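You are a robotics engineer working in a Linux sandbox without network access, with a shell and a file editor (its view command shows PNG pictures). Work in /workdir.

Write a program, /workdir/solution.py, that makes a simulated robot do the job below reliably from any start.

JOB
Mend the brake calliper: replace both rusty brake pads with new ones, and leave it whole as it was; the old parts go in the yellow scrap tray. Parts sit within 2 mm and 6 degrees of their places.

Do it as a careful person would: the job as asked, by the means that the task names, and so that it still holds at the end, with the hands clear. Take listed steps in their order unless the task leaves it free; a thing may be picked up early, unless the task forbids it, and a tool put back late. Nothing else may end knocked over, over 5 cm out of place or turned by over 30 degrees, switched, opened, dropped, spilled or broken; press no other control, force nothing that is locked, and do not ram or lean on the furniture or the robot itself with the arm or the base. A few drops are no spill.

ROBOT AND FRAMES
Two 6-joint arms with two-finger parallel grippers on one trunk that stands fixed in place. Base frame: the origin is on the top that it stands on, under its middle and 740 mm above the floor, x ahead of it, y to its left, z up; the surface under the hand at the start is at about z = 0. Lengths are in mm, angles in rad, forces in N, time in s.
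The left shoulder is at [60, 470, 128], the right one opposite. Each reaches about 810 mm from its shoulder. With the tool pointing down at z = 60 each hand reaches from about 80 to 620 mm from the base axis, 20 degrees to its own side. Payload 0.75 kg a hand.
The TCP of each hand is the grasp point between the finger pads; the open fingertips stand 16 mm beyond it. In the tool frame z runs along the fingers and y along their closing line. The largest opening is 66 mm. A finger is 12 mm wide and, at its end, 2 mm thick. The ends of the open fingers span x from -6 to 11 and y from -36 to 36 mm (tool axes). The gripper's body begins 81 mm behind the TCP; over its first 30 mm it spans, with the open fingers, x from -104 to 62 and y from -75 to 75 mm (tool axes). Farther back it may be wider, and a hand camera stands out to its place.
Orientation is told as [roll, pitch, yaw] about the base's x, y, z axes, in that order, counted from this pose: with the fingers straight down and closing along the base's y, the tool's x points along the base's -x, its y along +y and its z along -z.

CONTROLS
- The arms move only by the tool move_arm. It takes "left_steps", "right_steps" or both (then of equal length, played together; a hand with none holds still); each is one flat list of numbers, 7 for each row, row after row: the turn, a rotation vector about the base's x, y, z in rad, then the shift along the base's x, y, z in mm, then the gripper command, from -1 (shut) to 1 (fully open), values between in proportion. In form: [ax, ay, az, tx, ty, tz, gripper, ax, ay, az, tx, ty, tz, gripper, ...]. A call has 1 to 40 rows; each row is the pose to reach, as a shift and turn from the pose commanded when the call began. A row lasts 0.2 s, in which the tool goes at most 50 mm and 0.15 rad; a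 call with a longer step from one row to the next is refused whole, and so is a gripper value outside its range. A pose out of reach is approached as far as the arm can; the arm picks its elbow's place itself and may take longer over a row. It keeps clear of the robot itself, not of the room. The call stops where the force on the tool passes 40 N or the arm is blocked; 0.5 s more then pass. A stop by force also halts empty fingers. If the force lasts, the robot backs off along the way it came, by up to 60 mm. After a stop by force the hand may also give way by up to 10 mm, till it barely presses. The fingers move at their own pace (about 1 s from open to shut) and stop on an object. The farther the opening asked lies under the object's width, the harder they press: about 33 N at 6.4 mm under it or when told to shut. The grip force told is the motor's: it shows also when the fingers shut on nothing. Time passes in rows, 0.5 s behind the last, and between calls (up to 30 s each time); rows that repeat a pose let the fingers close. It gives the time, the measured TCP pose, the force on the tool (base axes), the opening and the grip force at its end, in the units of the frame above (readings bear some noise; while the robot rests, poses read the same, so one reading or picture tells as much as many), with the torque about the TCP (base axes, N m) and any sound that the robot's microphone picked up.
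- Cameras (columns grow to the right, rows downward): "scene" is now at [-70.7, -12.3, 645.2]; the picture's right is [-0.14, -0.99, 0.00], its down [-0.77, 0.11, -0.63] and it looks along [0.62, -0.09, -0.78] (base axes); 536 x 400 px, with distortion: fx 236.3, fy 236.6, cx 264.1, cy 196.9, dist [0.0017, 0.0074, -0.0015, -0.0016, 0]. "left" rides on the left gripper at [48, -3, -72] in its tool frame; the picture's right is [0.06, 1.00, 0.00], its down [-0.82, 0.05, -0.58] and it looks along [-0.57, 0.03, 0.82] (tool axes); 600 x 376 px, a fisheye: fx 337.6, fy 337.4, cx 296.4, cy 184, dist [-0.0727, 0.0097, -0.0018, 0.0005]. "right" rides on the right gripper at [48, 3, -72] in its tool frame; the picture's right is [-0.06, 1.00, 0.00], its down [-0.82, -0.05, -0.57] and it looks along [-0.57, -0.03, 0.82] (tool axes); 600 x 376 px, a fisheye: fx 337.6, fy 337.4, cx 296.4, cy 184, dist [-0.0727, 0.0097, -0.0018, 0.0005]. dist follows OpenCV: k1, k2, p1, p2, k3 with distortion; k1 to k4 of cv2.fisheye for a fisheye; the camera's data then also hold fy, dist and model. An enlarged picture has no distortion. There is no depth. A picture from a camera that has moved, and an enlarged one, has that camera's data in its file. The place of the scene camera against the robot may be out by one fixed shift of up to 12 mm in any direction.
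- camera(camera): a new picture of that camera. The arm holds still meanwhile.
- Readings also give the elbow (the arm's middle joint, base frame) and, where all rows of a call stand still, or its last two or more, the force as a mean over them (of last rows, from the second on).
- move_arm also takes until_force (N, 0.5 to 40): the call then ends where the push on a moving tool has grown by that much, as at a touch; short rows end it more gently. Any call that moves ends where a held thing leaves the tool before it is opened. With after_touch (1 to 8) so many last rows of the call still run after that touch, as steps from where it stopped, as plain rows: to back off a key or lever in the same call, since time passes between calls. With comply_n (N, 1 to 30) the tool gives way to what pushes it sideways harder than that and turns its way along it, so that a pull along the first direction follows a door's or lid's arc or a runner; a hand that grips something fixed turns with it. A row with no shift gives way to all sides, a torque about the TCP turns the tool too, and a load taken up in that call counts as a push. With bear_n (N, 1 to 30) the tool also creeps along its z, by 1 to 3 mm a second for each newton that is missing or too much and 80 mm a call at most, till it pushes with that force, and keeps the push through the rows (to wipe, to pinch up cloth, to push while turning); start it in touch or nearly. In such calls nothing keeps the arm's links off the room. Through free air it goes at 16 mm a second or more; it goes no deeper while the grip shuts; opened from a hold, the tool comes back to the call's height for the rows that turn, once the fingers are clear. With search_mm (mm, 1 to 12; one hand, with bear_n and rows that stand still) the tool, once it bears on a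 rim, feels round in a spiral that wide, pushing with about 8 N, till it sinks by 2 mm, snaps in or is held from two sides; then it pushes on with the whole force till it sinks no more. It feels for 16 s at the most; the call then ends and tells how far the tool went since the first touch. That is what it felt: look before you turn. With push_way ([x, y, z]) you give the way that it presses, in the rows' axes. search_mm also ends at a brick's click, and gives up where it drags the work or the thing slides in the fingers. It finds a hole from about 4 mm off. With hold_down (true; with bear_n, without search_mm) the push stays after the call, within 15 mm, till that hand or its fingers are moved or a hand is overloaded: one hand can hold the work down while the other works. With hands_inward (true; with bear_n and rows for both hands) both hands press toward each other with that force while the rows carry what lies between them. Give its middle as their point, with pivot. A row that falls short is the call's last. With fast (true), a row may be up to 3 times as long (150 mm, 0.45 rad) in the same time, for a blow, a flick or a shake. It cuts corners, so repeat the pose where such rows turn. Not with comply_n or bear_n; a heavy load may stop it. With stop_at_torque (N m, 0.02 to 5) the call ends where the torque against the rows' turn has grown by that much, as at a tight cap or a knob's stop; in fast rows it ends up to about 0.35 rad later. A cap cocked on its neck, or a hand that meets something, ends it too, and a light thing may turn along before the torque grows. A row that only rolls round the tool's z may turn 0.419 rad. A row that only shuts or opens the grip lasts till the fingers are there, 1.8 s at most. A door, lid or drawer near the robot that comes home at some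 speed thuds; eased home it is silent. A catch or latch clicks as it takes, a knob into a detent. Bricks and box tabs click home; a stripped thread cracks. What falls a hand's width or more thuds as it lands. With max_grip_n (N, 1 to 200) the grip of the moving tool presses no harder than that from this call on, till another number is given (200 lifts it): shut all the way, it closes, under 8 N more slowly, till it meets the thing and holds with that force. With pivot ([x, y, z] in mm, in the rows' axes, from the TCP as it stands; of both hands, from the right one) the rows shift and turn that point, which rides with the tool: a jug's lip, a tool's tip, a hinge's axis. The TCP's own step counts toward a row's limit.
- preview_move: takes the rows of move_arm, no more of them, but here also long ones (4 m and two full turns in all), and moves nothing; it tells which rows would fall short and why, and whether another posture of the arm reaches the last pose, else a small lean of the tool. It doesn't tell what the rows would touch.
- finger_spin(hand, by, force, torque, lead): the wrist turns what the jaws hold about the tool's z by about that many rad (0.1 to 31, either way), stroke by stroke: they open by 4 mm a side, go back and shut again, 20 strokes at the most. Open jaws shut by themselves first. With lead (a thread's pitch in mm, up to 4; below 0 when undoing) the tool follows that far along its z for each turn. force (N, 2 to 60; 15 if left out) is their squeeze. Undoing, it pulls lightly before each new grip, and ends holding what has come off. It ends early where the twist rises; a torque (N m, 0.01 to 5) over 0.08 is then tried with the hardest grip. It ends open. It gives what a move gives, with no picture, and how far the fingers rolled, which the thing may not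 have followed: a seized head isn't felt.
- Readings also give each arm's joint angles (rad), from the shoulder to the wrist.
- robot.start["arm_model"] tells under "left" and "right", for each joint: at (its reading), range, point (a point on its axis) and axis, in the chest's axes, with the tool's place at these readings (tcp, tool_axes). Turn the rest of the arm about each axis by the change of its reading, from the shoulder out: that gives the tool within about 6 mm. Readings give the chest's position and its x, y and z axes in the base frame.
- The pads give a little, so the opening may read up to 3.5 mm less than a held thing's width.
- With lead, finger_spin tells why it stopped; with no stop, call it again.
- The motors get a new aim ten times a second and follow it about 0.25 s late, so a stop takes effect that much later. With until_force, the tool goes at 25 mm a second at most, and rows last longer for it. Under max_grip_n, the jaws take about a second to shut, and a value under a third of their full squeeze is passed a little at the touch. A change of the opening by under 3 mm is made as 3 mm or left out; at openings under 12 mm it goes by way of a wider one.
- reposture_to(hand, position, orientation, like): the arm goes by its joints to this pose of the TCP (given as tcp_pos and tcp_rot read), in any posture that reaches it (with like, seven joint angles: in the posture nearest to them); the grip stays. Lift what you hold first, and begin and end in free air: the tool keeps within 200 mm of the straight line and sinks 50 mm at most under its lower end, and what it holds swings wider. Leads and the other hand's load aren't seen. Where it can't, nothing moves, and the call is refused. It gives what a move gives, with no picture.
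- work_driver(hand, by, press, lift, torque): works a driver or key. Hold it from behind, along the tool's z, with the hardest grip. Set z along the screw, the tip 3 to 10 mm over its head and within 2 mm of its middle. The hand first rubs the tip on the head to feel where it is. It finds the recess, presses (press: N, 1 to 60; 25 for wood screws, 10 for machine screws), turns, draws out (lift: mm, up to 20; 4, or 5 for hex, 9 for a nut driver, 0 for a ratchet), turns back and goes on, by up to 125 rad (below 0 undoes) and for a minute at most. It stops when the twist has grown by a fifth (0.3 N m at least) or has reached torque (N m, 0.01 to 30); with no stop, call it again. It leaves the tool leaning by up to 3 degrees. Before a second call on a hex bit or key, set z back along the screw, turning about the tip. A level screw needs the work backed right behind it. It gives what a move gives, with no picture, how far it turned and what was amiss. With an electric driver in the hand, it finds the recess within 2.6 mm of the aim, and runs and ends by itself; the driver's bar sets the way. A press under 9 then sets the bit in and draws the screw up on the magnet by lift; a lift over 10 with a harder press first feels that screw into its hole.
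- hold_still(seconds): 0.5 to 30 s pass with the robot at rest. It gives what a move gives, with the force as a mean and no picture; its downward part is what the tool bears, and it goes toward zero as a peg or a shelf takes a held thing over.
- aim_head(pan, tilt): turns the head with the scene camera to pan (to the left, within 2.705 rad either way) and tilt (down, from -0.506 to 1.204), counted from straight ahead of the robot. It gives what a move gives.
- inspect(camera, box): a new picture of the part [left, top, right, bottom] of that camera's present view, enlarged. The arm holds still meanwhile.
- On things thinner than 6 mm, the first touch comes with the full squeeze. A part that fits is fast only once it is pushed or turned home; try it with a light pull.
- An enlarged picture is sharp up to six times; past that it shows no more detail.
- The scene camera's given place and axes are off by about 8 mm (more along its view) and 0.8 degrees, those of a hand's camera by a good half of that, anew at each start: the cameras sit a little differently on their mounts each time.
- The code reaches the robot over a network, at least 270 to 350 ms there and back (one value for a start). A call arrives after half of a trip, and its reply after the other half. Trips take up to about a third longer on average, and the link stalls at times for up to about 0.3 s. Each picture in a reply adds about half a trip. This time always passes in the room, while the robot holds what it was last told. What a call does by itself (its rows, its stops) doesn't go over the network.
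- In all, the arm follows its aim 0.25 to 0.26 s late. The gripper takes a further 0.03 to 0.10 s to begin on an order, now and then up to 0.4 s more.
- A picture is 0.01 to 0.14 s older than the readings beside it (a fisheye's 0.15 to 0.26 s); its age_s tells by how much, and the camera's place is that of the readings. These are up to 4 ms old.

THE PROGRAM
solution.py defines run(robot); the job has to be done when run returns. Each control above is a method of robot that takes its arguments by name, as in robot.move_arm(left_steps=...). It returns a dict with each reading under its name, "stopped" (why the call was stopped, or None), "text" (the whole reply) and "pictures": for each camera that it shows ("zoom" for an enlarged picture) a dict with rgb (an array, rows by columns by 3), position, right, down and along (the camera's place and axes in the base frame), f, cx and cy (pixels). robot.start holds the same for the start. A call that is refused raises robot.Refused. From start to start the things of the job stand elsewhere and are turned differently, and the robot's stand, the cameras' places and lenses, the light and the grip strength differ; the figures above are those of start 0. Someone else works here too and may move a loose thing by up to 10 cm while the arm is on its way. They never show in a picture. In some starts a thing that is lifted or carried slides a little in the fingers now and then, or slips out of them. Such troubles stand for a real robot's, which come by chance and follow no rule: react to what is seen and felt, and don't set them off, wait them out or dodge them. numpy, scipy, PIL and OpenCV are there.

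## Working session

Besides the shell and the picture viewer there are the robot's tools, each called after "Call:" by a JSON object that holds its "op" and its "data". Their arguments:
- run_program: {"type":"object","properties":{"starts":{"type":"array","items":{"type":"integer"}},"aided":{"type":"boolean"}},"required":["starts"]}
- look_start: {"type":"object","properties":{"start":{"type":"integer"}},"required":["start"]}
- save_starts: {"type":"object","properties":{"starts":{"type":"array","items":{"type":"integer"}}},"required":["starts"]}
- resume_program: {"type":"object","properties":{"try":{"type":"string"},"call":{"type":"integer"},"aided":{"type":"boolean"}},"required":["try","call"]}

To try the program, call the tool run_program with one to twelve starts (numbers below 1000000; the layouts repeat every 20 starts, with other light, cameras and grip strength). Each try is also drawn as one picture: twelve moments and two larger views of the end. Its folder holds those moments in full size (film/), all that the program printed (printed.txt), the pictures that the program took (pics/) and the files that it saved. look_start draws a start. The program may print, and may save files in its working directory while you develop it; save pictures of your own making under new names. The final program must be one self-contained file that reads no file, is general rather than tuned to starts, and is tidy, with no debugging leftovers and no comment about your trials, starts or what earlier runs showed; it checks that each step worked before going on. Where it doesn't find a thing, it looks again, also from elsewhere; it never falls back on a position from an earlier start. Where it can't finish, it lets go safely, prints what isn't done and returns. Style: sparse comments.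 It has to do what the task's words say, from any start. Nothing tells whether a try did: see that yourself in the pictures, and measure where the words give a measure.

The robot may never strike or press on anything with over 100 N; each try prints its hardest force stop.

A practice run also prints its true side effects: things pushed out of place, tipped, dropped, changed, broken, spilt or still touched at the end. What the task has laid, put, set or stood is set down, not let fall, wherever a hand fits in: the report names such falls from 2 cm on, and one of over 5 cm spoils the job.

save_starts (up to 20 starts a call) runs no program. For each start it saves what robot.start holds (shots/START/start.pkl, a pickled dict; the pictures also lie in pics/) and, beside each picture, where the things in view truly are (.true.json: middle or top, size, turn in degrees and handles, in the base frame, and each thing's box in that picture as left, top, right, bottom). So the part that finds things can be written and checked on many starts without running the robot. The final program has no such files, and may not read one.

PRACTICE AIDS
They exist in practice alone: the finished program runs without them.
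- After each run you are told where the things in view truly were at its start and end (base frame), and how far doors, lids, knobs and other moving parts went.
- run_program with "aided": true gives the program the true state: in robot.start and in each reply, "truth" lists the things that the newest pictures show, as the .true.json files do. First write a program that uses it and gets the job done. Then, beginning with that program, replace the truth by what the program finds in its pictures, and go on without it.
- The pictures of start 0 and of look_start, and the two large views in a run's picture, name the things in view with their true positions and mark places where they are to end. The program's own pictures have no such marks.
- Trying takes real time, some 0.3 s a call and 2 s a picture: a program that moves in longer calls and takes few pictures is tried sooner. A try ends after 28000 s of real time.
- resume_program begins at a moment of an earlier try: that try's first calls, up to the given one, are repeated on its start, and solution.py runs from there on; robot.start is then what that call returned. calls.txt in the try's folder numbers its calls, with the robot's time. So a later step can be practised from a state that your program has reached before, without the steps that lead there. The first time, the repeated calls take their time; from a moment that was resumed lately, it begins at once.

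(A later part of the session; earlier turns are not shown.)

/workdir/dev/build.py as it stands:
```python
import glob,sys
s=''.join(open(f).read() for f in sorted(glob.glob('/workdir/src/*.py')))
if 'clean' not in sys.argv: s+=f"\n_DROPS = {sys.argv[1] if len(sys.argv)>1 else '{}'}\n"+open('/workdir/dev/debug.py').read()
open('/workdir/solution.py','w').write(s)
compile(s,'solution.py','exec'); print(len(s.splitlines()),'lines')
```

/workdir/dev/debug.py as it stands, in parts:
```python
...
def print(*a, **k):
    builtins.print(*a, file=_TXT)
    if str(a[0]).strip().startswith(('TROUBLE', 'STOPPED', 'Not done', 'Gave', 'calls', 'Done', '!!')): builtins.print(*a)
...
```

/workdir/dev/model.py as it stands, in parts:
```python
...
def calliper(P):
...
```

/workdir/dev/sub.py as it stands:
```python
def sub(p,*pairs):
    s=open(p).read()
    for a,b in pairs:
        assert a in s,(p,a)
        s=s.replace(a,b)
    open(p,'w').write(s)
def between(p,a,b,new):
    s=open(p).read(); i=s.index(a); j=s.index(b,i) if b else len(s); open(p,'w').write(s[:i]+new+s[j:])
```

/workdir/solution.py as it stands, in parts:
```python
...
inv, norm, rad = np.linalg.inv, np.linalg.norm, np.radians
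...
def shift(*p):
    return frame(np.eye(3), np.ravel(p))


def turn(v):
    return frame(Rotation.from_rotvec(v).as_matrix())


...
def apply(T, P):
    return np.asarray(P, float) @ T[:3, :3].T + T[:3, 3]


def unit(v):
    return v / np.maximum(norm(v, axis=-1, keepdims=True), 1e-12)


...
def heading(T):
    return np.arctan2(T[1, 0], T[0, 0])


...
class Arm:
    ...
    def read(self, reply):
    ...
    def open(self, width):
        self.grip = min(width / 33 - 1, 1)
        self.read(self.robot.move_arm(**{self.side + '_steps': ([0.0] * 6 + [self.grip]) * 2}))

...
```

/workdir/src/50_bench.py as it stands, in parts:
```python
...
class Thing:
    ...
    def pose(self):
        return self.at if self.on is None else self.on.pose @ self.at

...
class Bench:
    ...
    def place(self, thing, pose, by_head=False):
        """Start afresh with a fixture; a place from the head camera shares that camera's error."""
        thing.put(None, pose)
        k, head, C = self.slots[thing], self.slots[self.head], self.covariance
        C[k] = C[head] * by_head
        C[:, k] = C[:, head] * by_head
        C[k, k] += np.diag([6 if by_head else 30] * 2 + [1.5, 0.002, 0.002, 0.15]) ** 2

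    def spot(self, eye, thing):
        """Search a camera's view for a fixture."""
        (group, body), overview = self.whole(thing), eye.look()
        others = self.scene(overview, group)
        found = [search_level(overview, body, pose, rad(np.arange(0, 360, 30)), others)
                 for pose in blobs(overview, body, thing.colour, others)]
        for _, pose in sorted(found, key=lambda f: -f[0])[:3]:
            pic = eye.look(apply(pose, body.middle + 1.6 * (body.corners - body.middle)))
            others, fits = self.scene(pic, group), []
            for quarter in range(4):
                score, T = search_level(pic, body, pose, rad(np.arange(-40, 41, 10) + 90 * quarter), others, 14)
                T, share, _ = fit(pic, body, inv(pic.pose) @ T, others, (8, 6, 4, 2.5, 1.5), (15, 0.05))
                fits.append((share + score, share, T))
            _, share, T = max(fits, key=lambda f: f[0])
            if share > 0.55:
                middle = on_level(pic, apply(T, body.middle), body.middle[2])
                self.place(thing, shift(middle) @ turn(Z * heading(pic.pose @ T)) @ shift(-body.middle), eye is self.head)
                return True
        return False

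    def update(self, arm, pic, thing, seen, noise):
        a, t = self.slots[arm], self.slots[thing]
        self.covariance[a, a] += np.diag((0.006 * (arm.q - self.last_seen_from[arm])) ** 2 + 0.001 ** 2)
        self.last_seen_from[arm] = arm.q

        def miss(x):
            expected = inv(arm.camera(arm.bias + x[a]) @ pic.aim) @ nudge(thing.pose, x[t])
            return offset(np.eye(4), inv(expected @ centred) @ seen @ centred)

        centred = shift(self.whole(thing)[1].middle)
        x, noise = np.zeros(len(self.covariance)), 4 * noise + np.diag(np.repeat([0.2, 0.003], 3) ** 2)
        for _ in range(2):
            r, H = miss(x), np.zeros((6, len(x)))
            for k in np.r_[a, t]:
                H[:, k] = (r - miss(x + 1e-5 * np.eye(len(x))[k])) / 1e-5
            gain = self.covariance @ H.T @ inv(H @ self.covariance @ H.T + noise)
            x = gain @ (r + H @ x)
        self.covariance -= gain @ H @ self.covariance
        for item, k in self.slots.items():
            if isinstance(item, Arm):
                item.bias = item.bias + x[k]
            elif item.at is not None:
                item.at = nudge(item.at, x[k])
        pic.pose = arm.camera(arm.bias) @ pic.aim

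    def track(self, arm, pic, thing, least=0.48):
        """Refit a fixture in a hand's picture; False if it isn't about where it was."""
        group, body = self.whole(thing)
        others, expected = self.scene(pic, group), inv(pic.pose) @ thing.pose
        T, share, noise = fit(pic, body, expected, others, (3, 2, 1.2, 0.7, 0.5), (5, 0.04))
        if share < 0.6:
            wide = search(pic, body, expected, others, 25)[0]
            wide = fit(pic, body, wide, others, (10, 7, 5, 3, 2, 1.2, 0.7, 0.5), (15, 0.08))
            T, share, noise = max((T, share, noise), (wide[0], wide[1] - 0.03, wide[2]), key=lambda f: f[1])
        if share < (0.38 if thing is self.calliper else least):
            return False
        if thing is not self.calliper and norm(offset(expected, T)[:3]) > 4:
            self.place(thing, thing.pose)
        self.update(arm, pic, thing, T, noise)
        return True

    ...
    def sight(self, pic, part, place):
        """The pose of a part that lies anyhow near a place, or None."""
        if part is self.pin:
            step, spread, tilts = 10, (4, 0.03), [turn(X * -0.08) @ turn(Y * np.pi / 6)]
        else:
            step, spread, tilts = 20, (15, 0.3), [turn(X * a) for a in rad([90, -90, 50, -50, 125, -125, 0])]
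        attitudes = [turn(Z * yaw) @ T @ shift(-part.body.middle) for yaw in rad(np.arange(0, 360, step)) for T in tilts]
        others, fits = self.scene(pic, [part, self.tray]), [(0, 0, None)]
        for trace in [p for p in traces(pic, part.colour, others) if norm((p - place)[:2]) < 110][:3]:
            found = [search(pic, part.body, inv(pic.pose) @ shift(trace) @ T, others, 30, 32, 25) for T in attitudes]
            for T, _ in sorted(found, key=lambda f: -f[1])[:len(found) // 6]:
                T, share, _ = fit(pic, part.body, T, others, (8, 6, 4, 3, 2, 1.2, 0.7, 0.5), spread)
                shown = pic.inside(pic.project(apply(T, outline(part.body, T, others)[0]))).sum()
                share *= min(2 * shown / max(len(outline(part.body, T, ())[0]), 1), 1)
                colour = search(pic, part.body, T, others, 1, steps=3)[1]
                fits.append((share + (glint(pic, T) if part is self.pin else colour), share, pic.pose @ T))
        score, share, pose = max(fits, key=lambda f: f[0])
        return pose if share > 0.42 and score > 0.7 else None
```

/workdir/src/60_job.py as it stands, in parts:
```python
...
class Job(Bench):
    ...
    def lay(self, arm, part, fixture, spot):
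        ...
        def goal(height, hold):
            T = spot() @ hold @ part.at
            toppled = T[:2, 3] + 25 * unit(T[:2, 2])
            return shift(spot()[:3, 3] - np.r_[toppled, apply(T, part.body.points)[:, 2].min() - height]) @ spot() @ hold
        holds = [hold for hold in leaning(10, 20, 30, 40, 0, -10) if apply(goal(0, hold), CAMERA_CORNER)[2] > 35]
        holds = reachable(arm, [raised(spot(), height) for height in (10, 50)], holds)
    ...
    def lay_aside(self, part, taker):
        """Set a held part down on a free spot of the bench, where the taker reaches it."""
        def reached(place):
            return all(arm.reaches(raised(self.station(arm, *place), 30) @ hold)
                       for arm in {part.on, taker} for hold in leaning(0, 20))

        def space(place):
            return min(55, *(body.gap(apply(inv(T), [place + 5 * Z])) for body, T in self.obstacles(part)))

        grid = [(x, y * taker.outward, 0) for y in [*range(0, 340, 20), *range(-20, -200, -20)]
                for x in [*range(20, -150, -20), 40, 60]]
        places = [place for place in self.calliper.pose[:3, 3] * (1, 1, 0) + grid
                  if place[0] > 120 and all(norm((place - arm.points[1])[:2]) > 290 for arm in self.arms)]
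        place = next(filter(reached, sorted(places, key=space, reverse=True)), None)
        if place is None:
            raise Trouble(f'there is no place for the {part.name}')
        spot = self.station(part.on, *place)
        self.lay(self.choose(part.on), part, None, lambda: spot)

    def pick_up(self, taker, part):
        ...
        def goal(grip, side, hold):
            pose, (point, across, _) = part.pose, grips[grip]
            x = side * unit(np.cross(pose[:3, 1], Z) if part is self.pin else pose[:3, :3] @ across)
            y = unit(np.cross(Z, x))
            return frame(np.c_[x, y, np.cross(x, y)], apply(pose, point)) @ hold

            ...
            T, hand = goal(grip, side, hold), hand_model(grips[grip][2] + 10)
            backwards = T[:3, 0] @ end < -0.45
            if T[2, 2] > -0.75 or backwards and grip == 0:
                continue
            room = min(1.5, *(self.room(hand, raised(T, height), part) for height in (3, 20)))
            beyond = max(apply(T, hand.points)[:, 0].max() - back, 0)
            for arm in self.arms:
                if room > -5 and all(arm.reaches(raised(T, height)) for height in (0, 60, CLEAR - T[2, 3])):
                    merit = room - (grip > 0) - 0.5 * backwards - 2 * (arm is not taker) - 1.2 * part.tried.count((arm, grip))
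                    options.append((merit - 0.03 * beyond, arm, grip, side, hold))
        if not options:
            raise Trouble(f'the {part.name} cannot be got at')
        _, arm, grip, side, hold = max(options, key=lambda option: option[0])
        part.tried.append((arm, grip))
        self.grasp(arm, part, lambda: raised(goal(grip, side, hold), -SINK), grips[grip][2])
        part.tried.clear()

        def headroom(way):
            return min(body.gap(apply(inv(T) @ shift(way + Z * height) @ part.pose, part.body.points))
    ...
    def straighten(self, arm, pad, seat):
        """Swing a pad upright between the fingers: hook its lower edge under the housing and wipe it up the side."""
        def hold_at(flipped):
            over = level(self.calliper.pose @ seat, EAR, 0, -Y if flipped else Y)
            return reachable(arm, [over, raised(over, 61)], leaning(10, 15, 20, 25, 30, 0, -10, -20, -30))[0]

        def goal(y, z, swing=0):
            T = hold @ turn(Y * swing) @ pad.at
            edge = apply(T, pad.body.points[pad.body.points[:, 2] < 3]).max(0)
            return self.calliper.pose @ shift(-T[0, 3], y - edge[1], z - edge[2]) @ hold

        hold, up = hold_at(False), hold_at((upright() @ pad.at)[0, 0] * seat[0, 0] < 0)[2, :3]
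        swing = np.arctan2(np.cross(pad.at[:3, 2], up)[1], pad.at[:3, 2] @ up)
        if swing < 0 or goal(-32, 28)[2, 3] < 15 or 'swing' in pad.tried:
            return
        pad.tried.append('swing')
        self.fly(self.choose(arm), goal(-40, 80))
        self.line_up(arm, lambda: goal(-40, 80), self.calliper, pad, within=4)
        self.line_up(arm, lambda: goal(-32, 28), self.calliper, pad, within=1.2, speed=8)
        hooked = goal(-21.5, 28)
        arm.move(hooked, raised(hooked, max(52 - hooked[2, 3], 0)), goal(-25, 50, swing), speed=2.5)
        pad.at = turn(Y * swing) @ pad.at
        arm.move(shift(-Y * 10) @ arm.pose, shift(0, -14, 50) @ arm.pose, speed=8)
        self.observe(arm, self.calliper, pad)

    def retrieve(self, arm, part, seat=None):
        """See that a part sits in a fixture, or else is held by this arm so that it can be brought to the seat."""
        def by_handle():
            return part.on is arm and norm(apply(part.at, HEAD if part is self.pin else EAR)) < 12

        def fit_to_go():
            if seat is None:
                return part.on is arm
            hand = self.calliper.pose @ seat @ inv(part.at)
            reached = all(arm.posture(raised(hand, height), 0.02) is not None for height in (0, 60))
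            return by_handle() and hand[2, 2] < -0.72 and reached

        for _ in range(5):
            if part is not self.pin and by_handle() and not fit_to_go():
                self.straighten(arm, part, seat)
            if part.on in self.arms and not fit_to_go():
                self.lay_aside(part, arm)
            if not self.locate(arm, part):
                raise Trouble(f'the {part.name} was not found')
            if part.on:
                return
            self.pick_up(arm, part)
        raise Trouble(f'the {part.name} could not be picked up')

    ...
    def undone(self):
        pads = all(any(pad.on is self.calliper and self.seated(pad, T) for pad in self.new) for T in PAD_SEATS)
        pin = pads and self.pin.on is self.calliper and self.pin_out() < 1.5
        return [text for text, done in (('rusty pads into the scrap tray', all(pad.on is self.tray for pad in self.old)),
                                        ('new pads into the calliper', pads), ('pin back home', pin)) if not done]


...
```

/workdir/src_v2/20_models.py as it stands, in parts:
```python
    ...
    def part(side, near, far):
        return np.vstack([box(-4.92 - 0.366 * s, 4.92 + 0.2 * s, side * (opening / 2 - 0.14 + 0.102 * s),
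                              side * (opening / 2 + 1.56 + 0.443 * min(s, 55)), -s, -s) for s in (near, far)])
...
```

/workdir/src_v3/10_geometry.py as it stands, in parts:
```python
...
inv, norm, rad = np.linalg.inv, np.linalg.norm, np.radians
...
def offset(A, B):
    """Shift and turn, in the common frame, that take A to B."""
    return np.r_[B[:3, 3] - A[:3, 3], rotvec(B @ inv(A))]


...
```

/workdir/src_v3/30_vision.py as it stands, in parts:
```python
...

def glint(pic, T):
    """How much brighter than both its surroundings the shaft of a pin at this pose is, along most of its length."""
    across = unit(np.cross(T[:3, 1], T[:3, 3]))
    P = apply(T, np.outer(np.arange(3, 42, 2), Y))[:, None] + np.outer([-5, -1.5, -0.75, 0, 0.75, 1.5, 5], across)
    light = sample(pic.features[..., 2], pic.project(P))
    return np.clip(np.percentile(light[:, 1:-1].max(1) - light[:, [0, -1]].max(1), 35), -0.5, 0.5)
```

```bash
cd /workdir && cat > /tmp/e.py <<'EOF'
import sys; sys.path.insert(0,'dev')
from sub import *
sub('src/50_bench.py',
 ("least=0.48):", "least=0.36):"),
 ("""        if share < (0.38 if thing is self.calliper else least):
            return False
        if thing is not self.calliper and norm(offset(expected, T)[:3]) > 4:
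""","""        moved = thing is not self.calliper and norm(offset(expected, T)[:3]) > 4
        if share < max(least, 0.48 * moved):
            return False
        if moved:
"""))
sub('src/60_job.py',
 ("or 'swing' in pad.tried:", "or pad.tried.count('swing') > 1:"),
 ("goal(-25, 50, swing), speed=2.5)", "goal(-25, 50, swing + 0.15), speed=2.5)"),
 ("""            if part is not self.pin and by_handle() and not fit_to_go():
                self.straighten(arm, part, seat)
""","""            for _ in range(2):
                if part is not self.pin and by_handle() and not fit_to_go():
                    self.straighten(arm, part, seat)
"""),
 ("if place[0] > 120 and all(", "if place[0] > 150 and all("))
EOF
python3 /tmp/e.py; cat dev/t_lay.py | head -50
```

```text
from S import *
for i in range(20):
    s=pickle.load(open(f'shots/{i}/start.pkl','rb'))
    T={}
    for c in ('scene','left','right'):
        j=json.load(open(f'shots/{i}/pics/000_{c}.true.json'))
        L=[v for v in j.values() if isinstance(v,list)][0]
        for o in L: T.setdefault(o['name'],{})[tuple(o.get('centre',o.get('top',[])))]=o
    f=lambda n:[(list(map(int,k)),o.get('yaw',o.get('turn'))) for k,o in T.get(n,{}).items()]
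    print(i,f('pad pin'),f('pad stand'),f('pin rest'),f('scrap tray'),f('leaflet'),np.round(s['left_tcp_pos']),np.round(s['right_tcp_pos']))
print(T['leaflet'],T.keys()); m=s['arm_model']['right'];print(m)
```

```bash
cd /workdir && cat > /tmp/e.py <<'EOF'
import sys; sys.path.insert(0,'dev')
from sub import *
sub('src/60_job.py',
 ("""        places = [place for place in self.calliper.pose[:3, 3] * (1, 1, 0) + grid
                  if place[0] > 150 and all(norm((place - arm.points[1])[:2]) > 290 for arm in self.arms)]
""","""        places = [place for place in self.calliper.pose[:3, 3] * (1, 1, 0) + grid if place[0] > 120
                  and norm(place) > 170 and all(norm((place - arm.points[1])[:2]) > 290 for arm in self.arms)]
"""))
EOF
python3 /tmp/e.py; awk 'length>120{print FILENAME": "FNR": "length}' src/*.py; python3 dev/build.py
```

```text
src/50_bench.py: 88: 122
src/50_bench.py: 155: 121
src/60_job.py: 209: 121
src/60_job.py: 264: 126
src/60_job.py: 550: 121
1507 lines
```

```bash
cd /workdir && cat > /tmp/e.py <<'EOF'
import sys; sys.path.insert(0,'dev')
from sub import *
sub('src/50_bench.py',
 ("""                self.place(thing, shift(middle) @ turn(Z * heading(pic.pose @ T)) @ shift(-body.middle), eye is self.head)
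""","""                pose = shift(middle) @ turn(Z * heading(pic.pose @ T)) @ shift(-body.middle)
                self.place(thing, pose, eye is self.head)
"""),
 ("""        attitudes = [turn(Z * yaw) @ T @ shift(-part.body.middle) for yaw in rad(np.arange(0, 360, step)) for T in tilts]
""","""        yaws = rad(np.arange(0, 360, step))
        attitudes = [turn(Z * yaw) @ T @ shift(-part.body.middle) for yaw in yaws for T in tilts]
"""))
sub('src/60_job.py',
 ("""            toppled = T[:2, 3] + 25 * unit(T[:2, 2])
            return shift(spot()[:3, 3] - np.r_[toppled, apply(T, part.body.points)[:, 2].min() - height]) @ spot() @ hold
""","""            toppled, lowest = T[:2, 3] + 25 * unit(T[:2, 2]), apply(T, part.body.points)[:, 2].min()
            return shift(spot()[:3, 3] - np.r_[toppled, lowest - height]) @ spot() @ hold
"""),
 ("""                    merit = room - (grip > 0) - 0.5 * backwards - 2 * (arm is not taker) - 1.2 * part.tried.count((arm, grip))
                    options.append((merit - 0.03 * beyond, arm, grip, side, hold))
""","""                    cost = (grip > 0) + 0.5 * backwards + 2 * (arm is not taker) + 1.2 * part.tried.count((arm, grip))
                    options.append((room - cost - 0.03 * beyond, arm, grip, side, hold))
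"""),
 ("""        return [text for text, done in (('rusty pads into the scrap tray', all(pad.on is self.tray for pad in self.old)),
                                        ('new pads into the calliper', pads), ('pin back home', pin)) if not done]
""","""        steps = {'rusty pads into the scrap tray': all(pad.on is self.tray for pad in self.old),
                 'new pads into the calliper': pads, 'pin back home': pin}
        return [step for step, done in steps.items() if not done]
"""))
sub('src/30_vision.py', ("\n\n\n\ndef glint", "\n\n\ndef glint"))
open('dev/build.py','w').write('''import glob,sys
s='\\n\\n\\n'.join(open(f).read().strip('\\n') for f in sorted(glob.glob('/workdir/src/*.py')))+'\\n'
if 'clean' not in sys.argv: s+=f"\\n_DROPS = {sys.argv[1] if len(sys.argv)>1 else '{}'}\\n"+open('/workdir/dev/debug.py').read()
open('/workdir/solution.py','w').write(s)
compile(s,'solution.py','exec'); print(len(s.splitlines()),'lines')
''')
EOF
python3 /tmp/e.py; awk 'length>120{print FILENAME": "FNR": "length}' src/*.py; python3 dev/build.py; rm -rf src_v4; cp -r src src_v4
```

```text
1512 lines
```

Call:
{"op": "run_program", "data": {"starts": [60,62,63,65,67,69,70,72,73,74,76,78]}}

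```text
start 60: the program ran to its end; ended at 480 s after 320 calls; force stops 0; side effects: none; picture: runs/026_start60/film.png
truly, at the start (base frame, mm): new brake pad middle [249.0, -272.0, 31.0], turned 81.0 degrees; new brake pad middle [241.0, -319.0, 31.0], turned -99.0 degrees; pad pin middle [245.0, -77.0, 81.0], turned -90.0 degrees; rusty brake pad middle [245.0, -64.0, 66.0], turned 90.0 degrees; rusty brake pad middle [245.0, -76.0, 66.0], turned -90.0 degrees; yellow scrap tray top [225.0, 150.0, 4.0], turned -90.0 degrees; scrap tray middle [225.0, 150.0, 14.0], turned -90.0 degrees; leaflet middle [478.0, -204.0, 133.0], turned -85.0 degrees; pad stand middle [245.0, -296.0, 10.0], turned -99.0 degrees; pin rest middle [175.0, -256.0, 7.0], turned -90.0 degrees; slide guide middle [324.0, -600.0, 9.0], turned 0.0 degrees; roller weight middle [254.0, -616.0, 16.0], turned -180.0 degrees; roller weight middle [197.0, -616.0, 16.0], turned 0.0 degrees
truly, at the end (base frame, mm): new brake pad middle [245.0, -64.0, 65.0], turned 90.0 degrees; new brake pad middle [245.0, -76.0, 66.0], turned -90.0 degrees; pad pin middle [245.0, -77.0, 81.0], turned -39.0 degrees; rusty brake pad middle [226.0, 176.0, 8.0], turned 111.0 degrees; rusty brake pad middle [224.0, 118.0, 8.0], turned -148.0 degrees; yellow scrap tray top [225.0, 150.0, 4.0], turned -90.0 degrees; pad stand middle [245.0, -295.0, 10.0], turned -99.0 degrees; pin rest middle [175.0, -255.0, 7.0], turned -90.0 degrees; roller weight middle [254.0, -616.0, 16.0], turned -180.0 degrees; roller weight middle [197.0, -616.0, 16.0], turned 0.0 degrees; slide guide middle [324.0, -600.0, 9.0], turned 0.0 degrees; bolt block middle [215.0, 635.0, 8.0], turned -90.0 degrees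; roller weight middle [254.0, -660.0, 16.0], turned -180.0 degrees; roller weight middle [197.0, -660.0, 16.0], turned 0.0 degrees; slide guide middle [324.0, -650.0, 9.0], turned 0.0 degrees; roller board middle [225.0, -660.0, 4.0], turned -90.0 degrees
Done.
calls 320 pictures 107

start 62: the program ran to its end; ended at 464 s after 333 calls; force stops 0; side effects: none; picture: runs/026_start62/film.png
truly, at the start (base frame, mm): new brake pad middle [316.0, -162.0, 31.0], turned 108.0 degrees; new brake pad middle [331.0, -207.0, 31.0], turned -72.0 degrees; pad pin middle [295.0, 23.0, 81.0], turned -90.0 degrees; rusty brake pad middle [295.0, 36.0, 66.0], turned 90.0 degrees; rusty brake pad middle [295.0, 24.0, 66.0], turned -90.0 degrees; yellow scrap tray top [275.0, 250.0, 4.0], turned -90.0 degrees; pad stand middle [324.0, -185.0, 10.0], turned -72.0 degrees; pin rest middle [225.0, -156.0, 7.0], turned -90.0 degrees; scrap tray middle [275.0, 250.0, 14.0], turned -90.0 degrees; leaflet middle [555.0, -116.0, 133.0], turned -85.0 degrees; slide guide middle [373.0, -500.0, 9.0], turned 0.0 degrees; roller weight middle [304.0, -516.0, 16.0], turned -180.0 degrees; roller weight middle [246.0, -516.0, 16.0], turned 0.0 degrees
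truly, at the end (base frame, mm): new brake pad middle [296.0, 36.0, 66.0], turned 90.0 degrees; new brake pad middle [295.0, 24.0, 66.0], turned -90.0 degrees; pad pin middle [295.0, 23.0, 81.0], turned -74.0 degrees; rusty brake pad middle [275.0, 274.0, 8.0], turned 90.0 degrees; rusty brake pad middle [276.0, 215.0, 8.0], turned -102.0 degrees; yellow scrap tray top [275.0, 250.0, 4.0], turned -90.0 degrees; roller weight middle [246.0, -516.0, 16.0], turned 0.0 degrees; roller weight middle [304.0, -516.0, 16.0], turned -180.0 degrees; roller weight middle [246.0, -560.0, 16.0], turned 0.0 degrees; roller weight middle [304.0, -560.0, 16.0], turned -180.0 degrees; roller board middle [275.0, -560.0, 4.0], turned -90.0 degrees; slide guide middle [373.0, -500.0, 9.0], turned 0.0 degrees; scrap tray middle [275.0, 250.0, 14.0], turned -90.0 degrees; roller weight middle [246.0, -604.0, 16.0], turned 0.0 degrees; slide guide middle [373.0, -550.0, 9.0], turned 0.0 degrees; roller weight middle [304.0, -604.0, 16.0], turned -180.0 degrees
Done.
calls 333 pictures 106

start 63: the program ran to its end; ended at 563 s after 359 calls; force stops 0; side effects: none; picture: runs/026_start63/film.png
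truly, at the start (base frame, mm): new brake pad middle [197.0, -232.0, 31.0], turned 66.0 degrees; new brake pad middle [178.0, -275.0, 31.0], turned -114.0 degrees; pad pin middle [145.0, -77.0, 81.0], turned -90.0 degrees; rusty brake pad middle [145.0, -64.0, 66.0], turned 90.0 degrees; rusty brake pad middle [145.0, -76.0, 66.0], turned -90.0 degrees; yellow scrap tray top [125.0, 150.0, 4.0], turned -90.0 degrees; leaflet middle [371.0, -180.0, 133.0], turned -90.0 degrees; pad stand middle [188.0, -253.0, 10.0], turned -114.0 degrees; slide guide middle [224.0, -600.0, 9.0], turned 0.0 degrees; spring bolt middle [175.0, 635.0, 15.0], turned -90.0 degrees; pin rest middle [75.0, -256.0, 7.0], turned -90.0 degrees; roller weight middle [154.0, -616.0, 16.0], turned -180.0 degrees; slide guide middle [224.0, -650.0, 9.0], turned 0.0 degrees; spring bolt middle [135.0, 635.0, 15.0], turned -90.0 degrees; roller weight middle [97.0, -616.0, 16.0], turned 0.0 degrees; roller weight middle [154.0, -660.0, 16.0], turned -180.0 degrees
truly, at the end (base frame, mm): new brake pad middle [145.0, -64.0, 66.0], turned 90.0 degrees; new brake pad middle [145.0, -76.0, 66.0], turned -90.0 degrees; pad pin middle [72.0, -234.0, 16.0], turned -2.0 degrees; rusty brake pad middle [124.0, 121.0, 8.0], turned -88.0 degrees; rusty brake pad middle [126.0, 119.0, 16.0], turned 92.0 degrees; yellow scrap tray top [125.0, 150.0, 4.0], turned -90.0 degrees; pad stand middle [188.0, -253.0, 10.0], turned -114.0 degrees; slide guide middle [224.0, -600.0, 9.0], turned 0.0 degrees; spring bolt middle [175.0, 635.0, 15.0], turned -90.0 degrees; leaflet middle [371.0, -180.0, 133.0], turned -90.0 degrees; spring bolt middle [135.0, 635.0, 15.0], turned -90.0 degrees; roller weight middle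 [154.0, -616.0, 16.0], turned -180.0 degrees; bolt block middle [115.0, 635.0, 8.0], turned -90.0 degrees; slide guide middle [224.0, -650.0, 9.0], turned 0.0 degrees; pin rest middle [76.0, -241.0, 7.0], turned -90.0 degrees; roller weight middle [154.0, -660.0, 16.0], turned -180.0 degrees
   TROUBLE 264 the right hand met something 
   TROUBLE 275 the right hand met something 
   TROUBLE 286 the right hand met something 
   TROUBLE 303 the right hand met something 
   TROUBLE 313 the right hand met something 
   TROUBLE 327 the right hand met something 
   TROUBLE 343 the right hand met something 
   TROUBLE 357 the right hand met something 
   TROUBLE 357 the right hand met something 
Gave up: the right hand met something
Not done: pin back home
calls 359 pictures 121

start 65: the program ran to its end; ended at 507 s after 343 calls; force stops 0; side effects: none; picture: runs/026_start65/film.png
truly, at the start (base frame, mm): new brake pad middle [232.0, -201.0, 31.0], turned 109.0 degrees; new brake pad middle [248.0, -246.0, 31.0], turned -71.0 degrees; pad pin middle [195.0, -77.0, 81.0], turned -90.0 degrees; rusty brake pad middle [195.0, -64.0, 66.0], turned 90.0 degrees; rusty brake pad middle [195.0, -76.0, 66.0], turned -90.0 degrees; yellow scrap tray top [175.0, 150.0, 4.0], turned -90.0 degrees; leaflet middle [414.0, -217.0, 133.0], turned -94.0 degrees; pad stand middle [240.0, -224.0, 10.0], turned -71.0 degrees; spring bolt middle [225.0, 635.0, 15.0], turned -90.0 degrees; spring bolt middle [185.0, 635.0, 15.0], turned -90.0 degrees; bolt block middle [165.0, 635.0, 8.0], turned -90.0 degrees; slide guide middle [273.0, -600.0, 9.0], turned 0.0 degrees; spring bolt middle [145.0, 635.0, 15.0], turned -90.0 degrees; pin rest middle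 [125.0, -256.0, 7.0], turned -90.0 degrees; steel plate middle [260.0, 745.0, 13.0], turned -90.0 degrees; plate rest middle [260.0, 745.0, 6.0], turned -90.0 degrees
truly, at the end (base frame, mm): new brake pad middle [196.0, -64.0, 66.0], turned 90.0 degrees; new brake pad middle [194.0, -76.0, 66.0], turned -90.0 degrees; pad pin middle [195.0, -78.0, 81.0], turned -1.0 degrees; rusty brake pad middle [173.0, 123.0, 8.0], turned -89.0 degrees; rusty brake pad middle [174.0, 121.0, 16.0], turned 91.0 degrees; yellow scrap tray top [175.0, 150.0, 4.0], turned -90.0 degrees; slide guide middle [273.0, -600.0, 9.0], turned 0.0 degrees; roller weight middle [204.0, -616.0, 16.0], turned -180.0 degrees; pad stand middle [240.0, -225.0, 10.0], turned -71.0 degrees; roller weight middle [146.0, -616.0, 16.0], turned 0.0 degrees; pin rest middle [126.0, -255.0, 7.0], turned -90.0 degrees; bolt block middle [165.0, 635.0, 8.0], turned -90.0 degrees; leaflet middle [414.0, -217.0, 133.0], turned -94.0 degrees; slide guide middle [273.0, -650.0, 9.0], turned 0.0 degrees; roller weight middle [204.0, -660.0, 16.0], turned -180.0 degrees; roller weight middle [146.0, -660.0, 16.0], turned 0.0 degrees
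Done.
calls 343 pictures 104

start 67: the program ran to its end; ended at 642 s after 400 calls; force stops 0; side effects: none; picture: runs/026_start67/film.png
truly, at the start (base frame, mm): new brake pad middle [330.0, -221.0, 31.0], turned 93.0 degrees; new brake pad middle [333.0, -268.0, 31.0], turned -87.0 degrees; pad pin middle [295.0, -27.0, 81.0], turned -90.0 degrees; rusty brake pad middle [295.0, -14.0, 66.0], turned 90.0 degrees; rusty brake pad middle [295.0, -26.0, 66.0], turned -90.0 degrees; yellow scrap tray top [275.0, 200.0, 4.0], turned -90.0 degrees; scrap tray middle [275.0, 200.0, 14.0], turned -90.0 degrees; pad stand middle [332.0, -244.0, 10.0], turned -87.0 degrees; pin rest middle [225.0, -206.0, 7.0], turned -90.0 degrees; leaflet middle [533.0, -109.0, 133.0], turned -96.0 degrees; roller weight middle [304.0, -566.0, 16.0], turned -180.0 degrees
truly, at the end (base frame, mm): new brake pad middle [295.0, -14.0, 66.0], turned 90.0 degrees; new brake pad middle [295.0, -26.0, 66.0], turned -90.0 degrees; pad pin middle [295.0, -27.0, 81.0], turned -102.0 degrees; rusty brake pad middle [275.0, 227.0, 8.0], turned 81.0 degrees; rusty brake pad middle [274.0, 168.0, 8.0], turned -77.0 degrees; yellow scrap tray top [275.0, 200.0, 4.0], turned -90.0 degrees; roller weight middle [246.0, -566.0, 16.0], turned 0.0 degrees; roller weight middle [304.0, -566.0, 16.0], turned -180.0 degrees; roller weight middle [246.0, -610.0, 16.0], turned 0.0 degrees; slide guide middle [373.0, -550.0, 9.0], turned 0.0 degrees; roller weight middle [304.0, -610.0, 16.0], turned -180.0 degrees; roller board middle [275.0, -610.0, 4.0], turned -90.0 degrees; pad stand middle [331.0, -243.0, 10.0], turned -87.0 degrees; scrap tray middle [275.0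, 200.0, 14.0], turned -90.0 degrees; slide guide middle [373.0, -600.0, 9.0], turned 0.0 degrees; pin rest middle [226.0, -204.0, 7.0], turned -90.0 degrees
   TROUBLE 115 the rusty pad is not where it was 0.17 0.19 0.02 0.20 0.12 0.29 0.10 0.17 0.13 0.23 0.05 0.23
   TROUBLE 124 the rusty pad is not where it was 0.17 0.17 0.05 0.20 0.14 0.20 0.06 0.18 0.09 0.24 0.11 0.20
   TROUBLE 133 the rusty pad is not where it was 0.18 0.21 0.03 0.19 0.04 0.14 0.11 0.18 0.13 0.20 0.12 0.17
   TROUBLE 145 the rusty pad is not where it was 0.16 0.30 0.30 0.18 0.14 0.25 0.11 0.28 0.11 0.27 0.09 0.19
   TROUBLE 154 the rusty pad is not where it was 0.17 0.18 0.04 0.17 0.13 0.20 0.07 0.17 0.14 0.20 0.05 0.20
   TROUBLE 163 the rusty pad is not where it was 0.18 0.18 0.05 0.19 0.14 0.17 0.10 0.19 0.13 0.22 0.04 0.22
Done.
calls 400 pictures 123

start 69: the program ran to its end; ended at 292 s after 182 calls; force stops 0; side effects: none; picture: runs/026_start69/film.png
truly, at the start (base frame, mm): new brake pad middle [290.0, -73.0, 31.0], turned 91.0 degrees; new brake pad middle [292.0, -121.0, 31.0], turned -89.0 degrees; pad pin middle [245.0, 73.0, 81.0], turned -90.0 degrees; rusty brake pad middle [245.0, 86.0, 66.0], turned 90.0 degrees; rusty brake pad middle [245.0, 74.0, 66.0], turned -90.0 degrees; yellow scrap tray top [225.0, 300.0, 4.0], turned -90.0 degrees; leaflet middle [467.0, -115.0, 133.0], turned -84.0 degrees; pad stand middle [291.0, -97.0, 10.0], turned -89.0 degrees; scrap tray middle [225.0, 300.0, 14.0], turned -90.0 degrees; pin rest middle [175.0, -106.0, 7.0], turned -90.0 degrees
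truly, at the end (base frame, mm): new brake pad middle [290.0, -73.0, 31.0], turned 91.0 degrees; new brake pad middle [292.0, -121.0, 31.0], turned -89.0 degrees; pad pin middle [178.0, -101.0, 16.0], turned -180.0 degrees; rusty brake pad middle [127.0, 93.0, 4.0], turned -89.0 degrees; rusty brake pad middle [245.0, 74.0, 66.0], turned -90.0 degrees; yellow scrap tray top [225.0, 300.0, 4.0], turned -90.0 degrees; roller weight middle [254.0, -466.0, 16.0], turned -180.0 degrees; roller weight middle [197.0, -466.0, 16.0], turned 0.0 degrees; roller weight middle [254.0, -510.0, 16.0], turned -180.0 degrees; roller weight middle [197.0, -510.0, 16.0], turned 0.0 degrees; slide guide middle [324.0, -450.0, 9.0], turned 0.0 degrees; roller board middle [225.0, -510.0, 4.0], turned -90.0 degrees; slide guide middle [324.0, -500.0, 9.0], turned 0.0 degrees; roller weight middle [254.0, -554.0, 16.0], turned -180.0 degrees; scrap tray middle [225.0, 300.0, 14.0], turned -90.0 degrees; roller weight middle [197.0, -554.0, 16.0], turned 0.0 degrees
   TROUBLE 107 the rusty pad is not where it was 0.15 0.14 0.02 0.18 0.05 0.24 0.25 0.09 0.11 0.12 0.17 0.04
   TROUBLE 116 the rusty pad is not where it was 0.14 0.15 0.03 0.18 0.12 0.19 0.16 0.08 0.11 0.12 0.16 0.09
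   TROUBLE 125 the rusty pad is not where it was 0.14 0.17 0.20 0.21 0.19 0.12 0.12 0.10 0.14 0.14 0.15 0.14
   TROUBLE 134 the rusty pad is not where it was 0.08 0.16 0.22 0.17 0.17 0.20 0.12 0.05 0.18 0.11 0.18 0.08
   TROUBLE 143 the rusty pad is not where it was 0.19 0.15 0.02 0.20 0.17 0.31 0.24 0.12 0.13 0.08 0.17 0.13
   TROUBLE 152 the rusty pad is not where it was 0.17 0.13 0.02 0.20 0.16 0.25 0.24 0.10 0.16 0.11 0.18 0.12
   TROUBLE 161 the rusty pad is not where it was 0.19 0.16 0.02 0.19 0.14 0.16 0.20 0.10 0.13 0.12 0.16 0.09
   TROUBLE 170 the rusty pad is not where it was 0.15 0.16 0.21 0.19 0.19 0.21 0.13 0.09 0.13 0.08 0.16 0.06
   TROUBLE 170 the rusty pad is not where it was 0.15 0.16 0.21 0.19 0.19 0.21 0.13 0.09 0.13 0.08 0.16 0.06
Gave up: the rusty pad is not where it was
Not done: rusty pads into the scrap tray, new pads into the calliper, pin back home
calls 182 pictures 69

start 70: the program ran to its end; ended at 555 s after 361 calls; force stops 0; side effects: none; picture: runs/026_start70/film.png
truly, at the start (base frame, mm): new brake pad middle [200.0, -274.0, 31.0], turned 83.0 degrees; new brake pad middle [194.0, -321.0, 31.0], turned -97.0 degrees; pad pin middle [195.0, -77.0, 81.0], turned -90.0 degrees; rusty brake pad middle [195.0, -64.0, 66.0], turned 90.0 degrees; rusty brake pad middle [195.0, -76.0, 66.0], turned -90.0 degrees; yellow scrap tray top [175.0, 150.0, 4.0], turned -90.0 degrees; pad stand middle [197.0, -298.0, 10.0], turned -97.0 degrees; leaflet middle [428.0, -147.0, 133.0], turned -87.0 degrees; spring bolt middle [225.0, 635.0, 15.0], turned -90.0 degrees; slide guide middle [274.0, -600.0, 9.0], turned 0.0 degrees; spring bolt middle [185.0, 635.0, 15.0], turned -90.0 degrees; pin rest middle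 [125.0, -256.0, 7.0], turned -90.0 degrees; roller weight middle [204.0, -616.0, 16.0], turned -180.0 degrees; slide guide middle [274.0, -650.0, 9.0], turned 0.0 degrees; bolt block middle [165.0, 635.0, 8.0], turned -90.0 degrees; spring bolt middle [145.0, 635.0, 15.0], turned -90.0 degrees
truly, at the end (base frame, mm): new brake pad middle [195.0, -64.0, 66.0], turned 90.0 degrees; new brake pad middle [195.0, -76.0, 66.0], turned -90.0 degrees; pad pin middle [195.0, -77.0, 81.0], turned 6.0 degrees; rusty brake pad middle [176.0, 115.0, 8.0], turned -89.0 degrees; rusty brake pad middle [177.0, 139.0, 30.0], turned -90.0 degrees; yellow scrap tray top [175.0, 150.0, 4.0], turned -90.0 degrees; pad stand middle [197.0, -298.0, 10.0], turned -98.0 degrees; slide guide middle [274.0, -600.0, 9.0], turned 0.0 degrees; roller weight middle [204.0, -616.0, 16.0], turned -180.0 degrees; roller weight middle [147.0, -616.0, 16.0], turned 0.0 degrees; pin rest middle [125.0, -253.0, 7.0], turned -90.0 degrees; bolt block middle [165.0, 635.0, 8.0], turned -90.0 degrees; slide guide middle [274.0, -650.0, 9.0], turned 0.0 degrees; roller weight middle [204.0, -660.0, 16.0], turned -180.0 degrees; roller weight middle [147.0, -660.0, 16.0], turned 0.0 degrees; roller board middle [175.0, -660.0, 4.0], turned -90.0 degrees
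Done.
calls 361 pictures 116

start 72: the program ran to its end; ended at 489 s after 330 calls; force stops 0; side effects: none; picture: runs/026_start72/film.png
truly, at the start (base frame, mm): new brake pad middle [370.0, -291.0, 31.0], turned 81.0 degrees; new brake pad middle [362.0, -337.0, 31.0], turned -99.0 degrees; pad pin middle [345.0, -77.0, 81.0], turned -90.0 degrees; rusty brake pad middle [345.0, -64.0, 66.0], turned 90.0 degrees; rusty brake pad middle [345.0, -76.0, 66.0], turned -90.0 degrees; yellow scrap tray top [325.0, 150.0, 4.0], turned -90.0 degrees; scrap tray middle [325.0, 150.0, 14.0], turned -90.0 degrees; pad stand middle [366.0, -314.0, 10.0], turned -99.0 degrees; pin rest middle [275.0, -256.0, 7.0], turned -90.0 degrees; leaflet middle [590.0, -92.0, 133.0], turned -84.0 degrees; roller weight middle [354.0, -616.0, 16.0], turned -180.0 degrees; slide guide middle [424.0, -600.0, 9.0], turned 0.0 degrees; roller weight middle [297.0, -616.0, 16.0], turned 0.0 degrees
truly, at the end (base frame, mm): new brake pad middle [345.0, -64.0, 66.0], turned 90.0 degrees; new brake pad middle [346.0, -76.0, 66.0], turned -90.0 degrees; pad pin middle [345.0, -77.0, 81.0], turned 180.0 degrees; rusty brake pad middle [325.0, 112.0, 8.0], turned 95.0 degrees; rusty brake pad middle [325.0, 134.0, 18.0], turned -91.0 degrees; yellow scrap tray top [325.0, 150.0, 4.0], turned -90.0 degrees; pad stand middle [366.0, -314.0, 10.0], turned -99.0 degrees; pin rest middle [275.0, -256.0, 7.0], turned -90.0 degrees; roller weight middle [297.0, -616.0, 16.0], turned 0.0 degrees; bolt block middle [315.0, 635.0, 8.0], turned -90.0 degrees; roller weight middle [354.0, -616.0, 16.0], turned -180.0 degrees; spring bolt middle [375.0, 635.0, 15.0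], turned -90.0 degrees; roller weight middle [297.0, -660.0, 16.0], turned 0.0 degrees; roller board middle [325.0, -660.0, 4.0], turned -90.0 degrees; slide guide middle [424.0, -600.0, 9.0], turned 0.0 degrees; roller weight middle [354.0, -660.0, 16.0], turned -180.0 degrees
Done.
calls 330 pictures 103

start 73: the program ran to its end; ended at 479 s after 326 calls; force stops 0; side effects: none; picture: runs/026_start73/film.png
truly, at the start (base frame, mm): new brake pad middle [287.0, -156.0, 31.0], turned 113.0 degrees; new brake pad middle [305.0, -200.0, 31.0], turned -67.0 degrees; pad pin middle [245.0, -27.0, 81.0], turned -90.0 degrees; rusty brake pad middle [245.0, -14.0, 66.0], turned 90.0 degrees; rusty brake pad middle [245.0, -26.0, 66.0], turned -90.0 degrees; yellow scrap tray top [225.0, 200.0, 4.0], turned -90.0 degrees; pad stand middle [296.0, -178.0, 10.0], turned -67.0 degrees; leaflet middle [502.0, -195.0, 133.0], turned -84.0 degrees; scrap tray middle [225.0, 200.0, 14.0], turned -90.0 degrees; pin rest middle [175.0, -206.0, 7.0], turned -90.0 degrees; slide guide middle [324.0, -550.0, 9.0], turned 0.0 degrees; roller weight middle [254.0, -566.0, 16.0], turned -180.0 degrees
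truly, at the end (base frame, mm): new brake pad middle [245.0, -14.0, 66.0], turned 90.0 degrees; new brake pad middle [245.0, -26.0, 66.0], turned -90.0 degrees; pad pin middle [245.0, -27.0, 81.0], turned -12.0 degrees; rusty brake pad middle [223.0, 226.0, 8.0], turned 74.0 degrees; rusty brake pad middle [225.0, 166.0, 8.0], turned 17.0 degrees; yellow scrap tray top [225.0, 200.0, 4.0], turned -90.0 degrees; roller weight middle [254.0, -566.0, 16.0], turned -180.0 degrees; roller weight middle [197.0, -566.0, 16.0], turned 0.0 degrees; slide guide middle [324.0, -550.0, 9.0], turned 0.0 degrees; roller weight middle [254.0, -610.0, 16.0], turned -180.0 degrees; roller weight middle [197.0, -610.0, 16.0], turned 0.0 degrees; roller board middle [225.0, -610.0, 4.0], turned -90.0 degrees; slide guide middle [324.0, -600.0, 9.0], turned 0.0 degrees; roller weight middle [254.0, -654.0, 16.0], turned -180.0 degrees; roller weight middle [197.0, -654.0, 16.0], turned 0.0 degrees; scrap tray middle [225.0, 200.0, 14.0], turned -90.0 degrees
Done.
calls 326 pictures 99

start 74: the program ran to its end; ended at 542 s after 364 calls; force stops 0; side effects: none; picture: runs/026_start74/film.png
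truly, at the start (base frame, mm): new brake pad middle [286.0, -48.0, 31.0], turned 102.0 degrees; new brake pad middle [296.0, -95.0, 31.0], turned -78.0 degrees; pad pin middle [245.0, 73.0, 81.0], turned -90.0 degrees; rusty brake pad middle [245.0, 86.0, 66.0], turned 90.0 degrees; rusty brake pad middle [245.0, 74.0, 66.0], turned -90.0 degrees; yellow scrap tray top [225.0, 300.0, 4.0], turned -90.0 degrees; leaflet middle [464.0, -40.0, 133.0], turned -95.0 degrees; pad stand middle [291.0, -71.0, 10.0], turned -78.0 degrees; scrap tray middle [225.0, 300.0, 14.0], turned -90.0 degrees; pin rest middle [175.0, -106.0, 7.0], turned -90.0 degrees
truly, at the end (base frame, mm): new brake pad middle [245.0, 86.0, 65.0], turned 90.0 degrees; new brake pad middle [244.0, 74.0, 66.0], turned -90.0 degrees; pad pin middle [245.0, 73.0, 81.0], turned 0.0 degrees; rusty brake pad middle [226.0, 332.0, 8.0], turned 82.0 degrees; rusty brake pad middle [224.0, 272.0, 8.0], turned -102.0 degrees; yellow scrap tray top [225.0, 300.0, 4.0], turned -90.0 degrees; roller weight middle [254.0, -466.0, 16.0], turned -180.0 degrees; roller weight middle [196.0, -466.0, 16.0], turned 0.0 degrees; roller weight middle [254.0, -510.0, 16.0], turned -180.0 degrees; roller weight middle [196.0, -510.0, 16.0], turned 0.0 degrees; slide guide middle [323.0, -450.0, 9.0], turned 0.0 degrees; roller board middle [225.0, -510.0, 4.0], turned -90.0 degrees; scrap tray middle [225.0, 300.0, 14.0], turned -90.0 degrees; slide guide middle [323.0, -500.0, 9.0], turned 0.0 degrees; roller weight middle [254.0, -554.0, 16.0], turned -180.0 degrees; roller weight middle [196.0, -554.0, 16.0], turned 0.0 degrees
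   TROUBLE 107 the rusty pad is not where it was 0.19 0.29 0.29 0.14 0.13 0.11 0.20 0.10 0.13 0.11 0.13 0.04
   TROUBLE 116 the rusty pad is not where it was 0.21 0.28 0.29 0.16 0.14 0.10 0.15 0.10 0.13 0.07 0.13 0.04
   TROUBLE 125 the rusty pad is not where it was 0.20 0.08 0.27 0.15 0.13 0.09 0.16 0.11 0.12 0.08 0.13 0.03
Done.
calls 364 pictures 116

start 76: the program ran to its end; ended at 475 s after 312 calls; force stops 0; side effects: none; picture: runs/026_start76/film.png
truly, at the start (base frame, mm): new brake pad middle [169.0, -279.0, 31.0], turned 122.0 degrees; new brake pad middle [194.0, -319.0, 31.0], turned -58.0 degrees; pad pin middle [145.0, -77.0, 81.0], turned -90.0 degrees; rusty brake pad middle [145.0, -64.0, 66.0], turned 90.0 degrees; rusty brake pad middle [145.0, -76.0, 66.0], turned -90.0 degrees; yellow scrap tray top [125.0, 150.0, 4.0], turned -90.0 degrees; pad stand middle [181.0, -299.0, 10.0], turned -58.0 degrees; slide guide middle [223.0, -600.0, 9.0], turned 0.0 degrees; roller weight middle [154.0, -616.0, 16.0], turned -180.0 degrees; slide guide middle [223.0, -650.0, 9.0], turned 0.0 degrees; spring bolt middle [175.0, 635.0, 15.0], turned -90.0 degrees; roller weight middle [154.0, -660.0, 16.0], turned -180.0 degrees; roller weight middle [96.0, -616.0, 16.0], turned 0.0 degrees; slide guide middle [223.0, -700.0, 9.0], turned 0.0 degrees; pin rest middle [75.0, -256.0, 7.0], turned -90.0 degrees; roller board middle [125.0, -660.0, 4.0], turned -90.0 degrees
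truly, at the end (base frame, mm): new brake pad middle [146.0, -64.0, 66.0], turned 90.0 degrees; new brake pad middle [145.0, -76.0, 66.0], turned -90.0 degrees; pad pin middle [145.0, -77.0, 81.0], turned -48.0 degrees; rusty brake pad middle [125.0, 122.0, 8.0], turned -89.0 degrees; rusty brake pad middle [125.0, 118.0, 16.0], turned 91.0 degrees; yellow scrap tray top [125.0, 150.0, 4.0], turned -90.0 degrees; pad stand middle [181.0, -299.0, 10.0], turned -57.0 degrees; slide guide middle [223.0, -600.0, 9.0], turned 0.0 degrees; spring bolt middle [175.0, 635.0, 15.0], turned -90.0 degrees; roller weight middle [154.0, -616.0, 16.0], turned -180.0 degrees; spring bolt middle [135.0, 635.0, 15.0], turned -90.0 degrees; roller weight middle [96.0, -616.0, 16.0], turned 0.0 degrees; slide guide middle [223.0, -650.0, 9.0], turned 0.0 degrees; pin rest middle [75.0, -256.0, 7.0], turned -90.0 degrees; bolt block middle [115.0, 635.0, 8.0], turned -90.0 degrees; roller weight middle [154.0, -660.0, 16.0], turned -180.0 degrees
Done.
calls 312 pictures 103

start 78: the program ran to its end; ended at 515 s after 359 calls; force stops 0; side effects: none; picture: runs/026_start78/film.png
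truly, at the start (base frame, mm): new brake pad middle [258.0, -184.0, 31.0], turned 90.0 degrees; new brake pad middle [258.0, -231.0, 31.0], turned -90.0 degrees; pad pin middle [195.0, -77.0, 81.0], turned -90.0 degrees; rusty brake pad middle [195.0, -64.0, 66.0], turned 90.0 degrees; rusty brake pad middle [195.0, -76.0, 66.0], turned -90.0 degrees; yellow scrap tray top [175.0, 150.0, 4.0], turned -90.0 degrees; leaflet middle [466.0, -258.0, 133.0], turned -90.0 degrees; pad stand middle [258.0, -207.0, 10.0], turned -90.0 degrees; spring bolt middle [225.0, 635.0, 15.0], turned -90.0 degrees; slide guide middle [273.0, -600.0, 9.0], turned 0.0 degrees; spring bolt middle [185.0, 635.0, 15.0], turned -90.0 degrees; pin rest middle [125.0, -256.0, 7.0], turned -90.0 degrees; bolt block middle [165.0, 635.0, 8.0], turned -90.0 degrees; roller weight middle [204.0, -616.0, 16.0], turned -180.0 degrees; spring bolt middle [145.0, 635.0, 15.0], turned -90.0 degrees; slide guide middle [273.0, -650.0, 9.0], turned 0.0 degrees
truly, at the end (base frame, mm): new brake pad middle [195.0, -64.0, 66.0], turned 90.0 degrees; new brake pad middle [195.0, -76.0, 66.0], turned -90.0 degrees; pad pin middle [195.0, -77.0, 81.0], turned -164.0 degrees; rusty brake pad middle [173.0, 115.0, 8.0], turned 82.0 degrees; rusty brake pad middle [174.0, 137.0, 18.0], turned -90.0 degrees; yellow scrap tray top [175.0, 150.0, 4.0], turned -90.0 degrees; slide guide middle [273.0, -600.0, 9.0], turned 0.0 degrees; roller weight middle [204.0, -616.0, 16.0], turned -180.0 degrees; spring bolt middle [225.0, 635.0, 15.0], turned -90.0 degrees; pin rest middle [125.0, -255.0, 7.0], turned -90.0 degrees; roller weight middle [146.0, -616.0, 16.0], turned 0.0 degrees; spring bolt middle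 [185.0, 635.0, 15.0], turned -90.0 degrees; pad stand middle [257.0, -207.0, 10.0], turned -89.0 degrees; spring bolt middle [145.0, 635.0, 15.0], turned -90.0 degrees; bolt block middle [165.0, 635.0, 8.0], turned -90.0 degrees; leaflet middle [466.0, -258.0, 133.0], turned -90.0 degrees
Done.
calls 359 pictures 114
```

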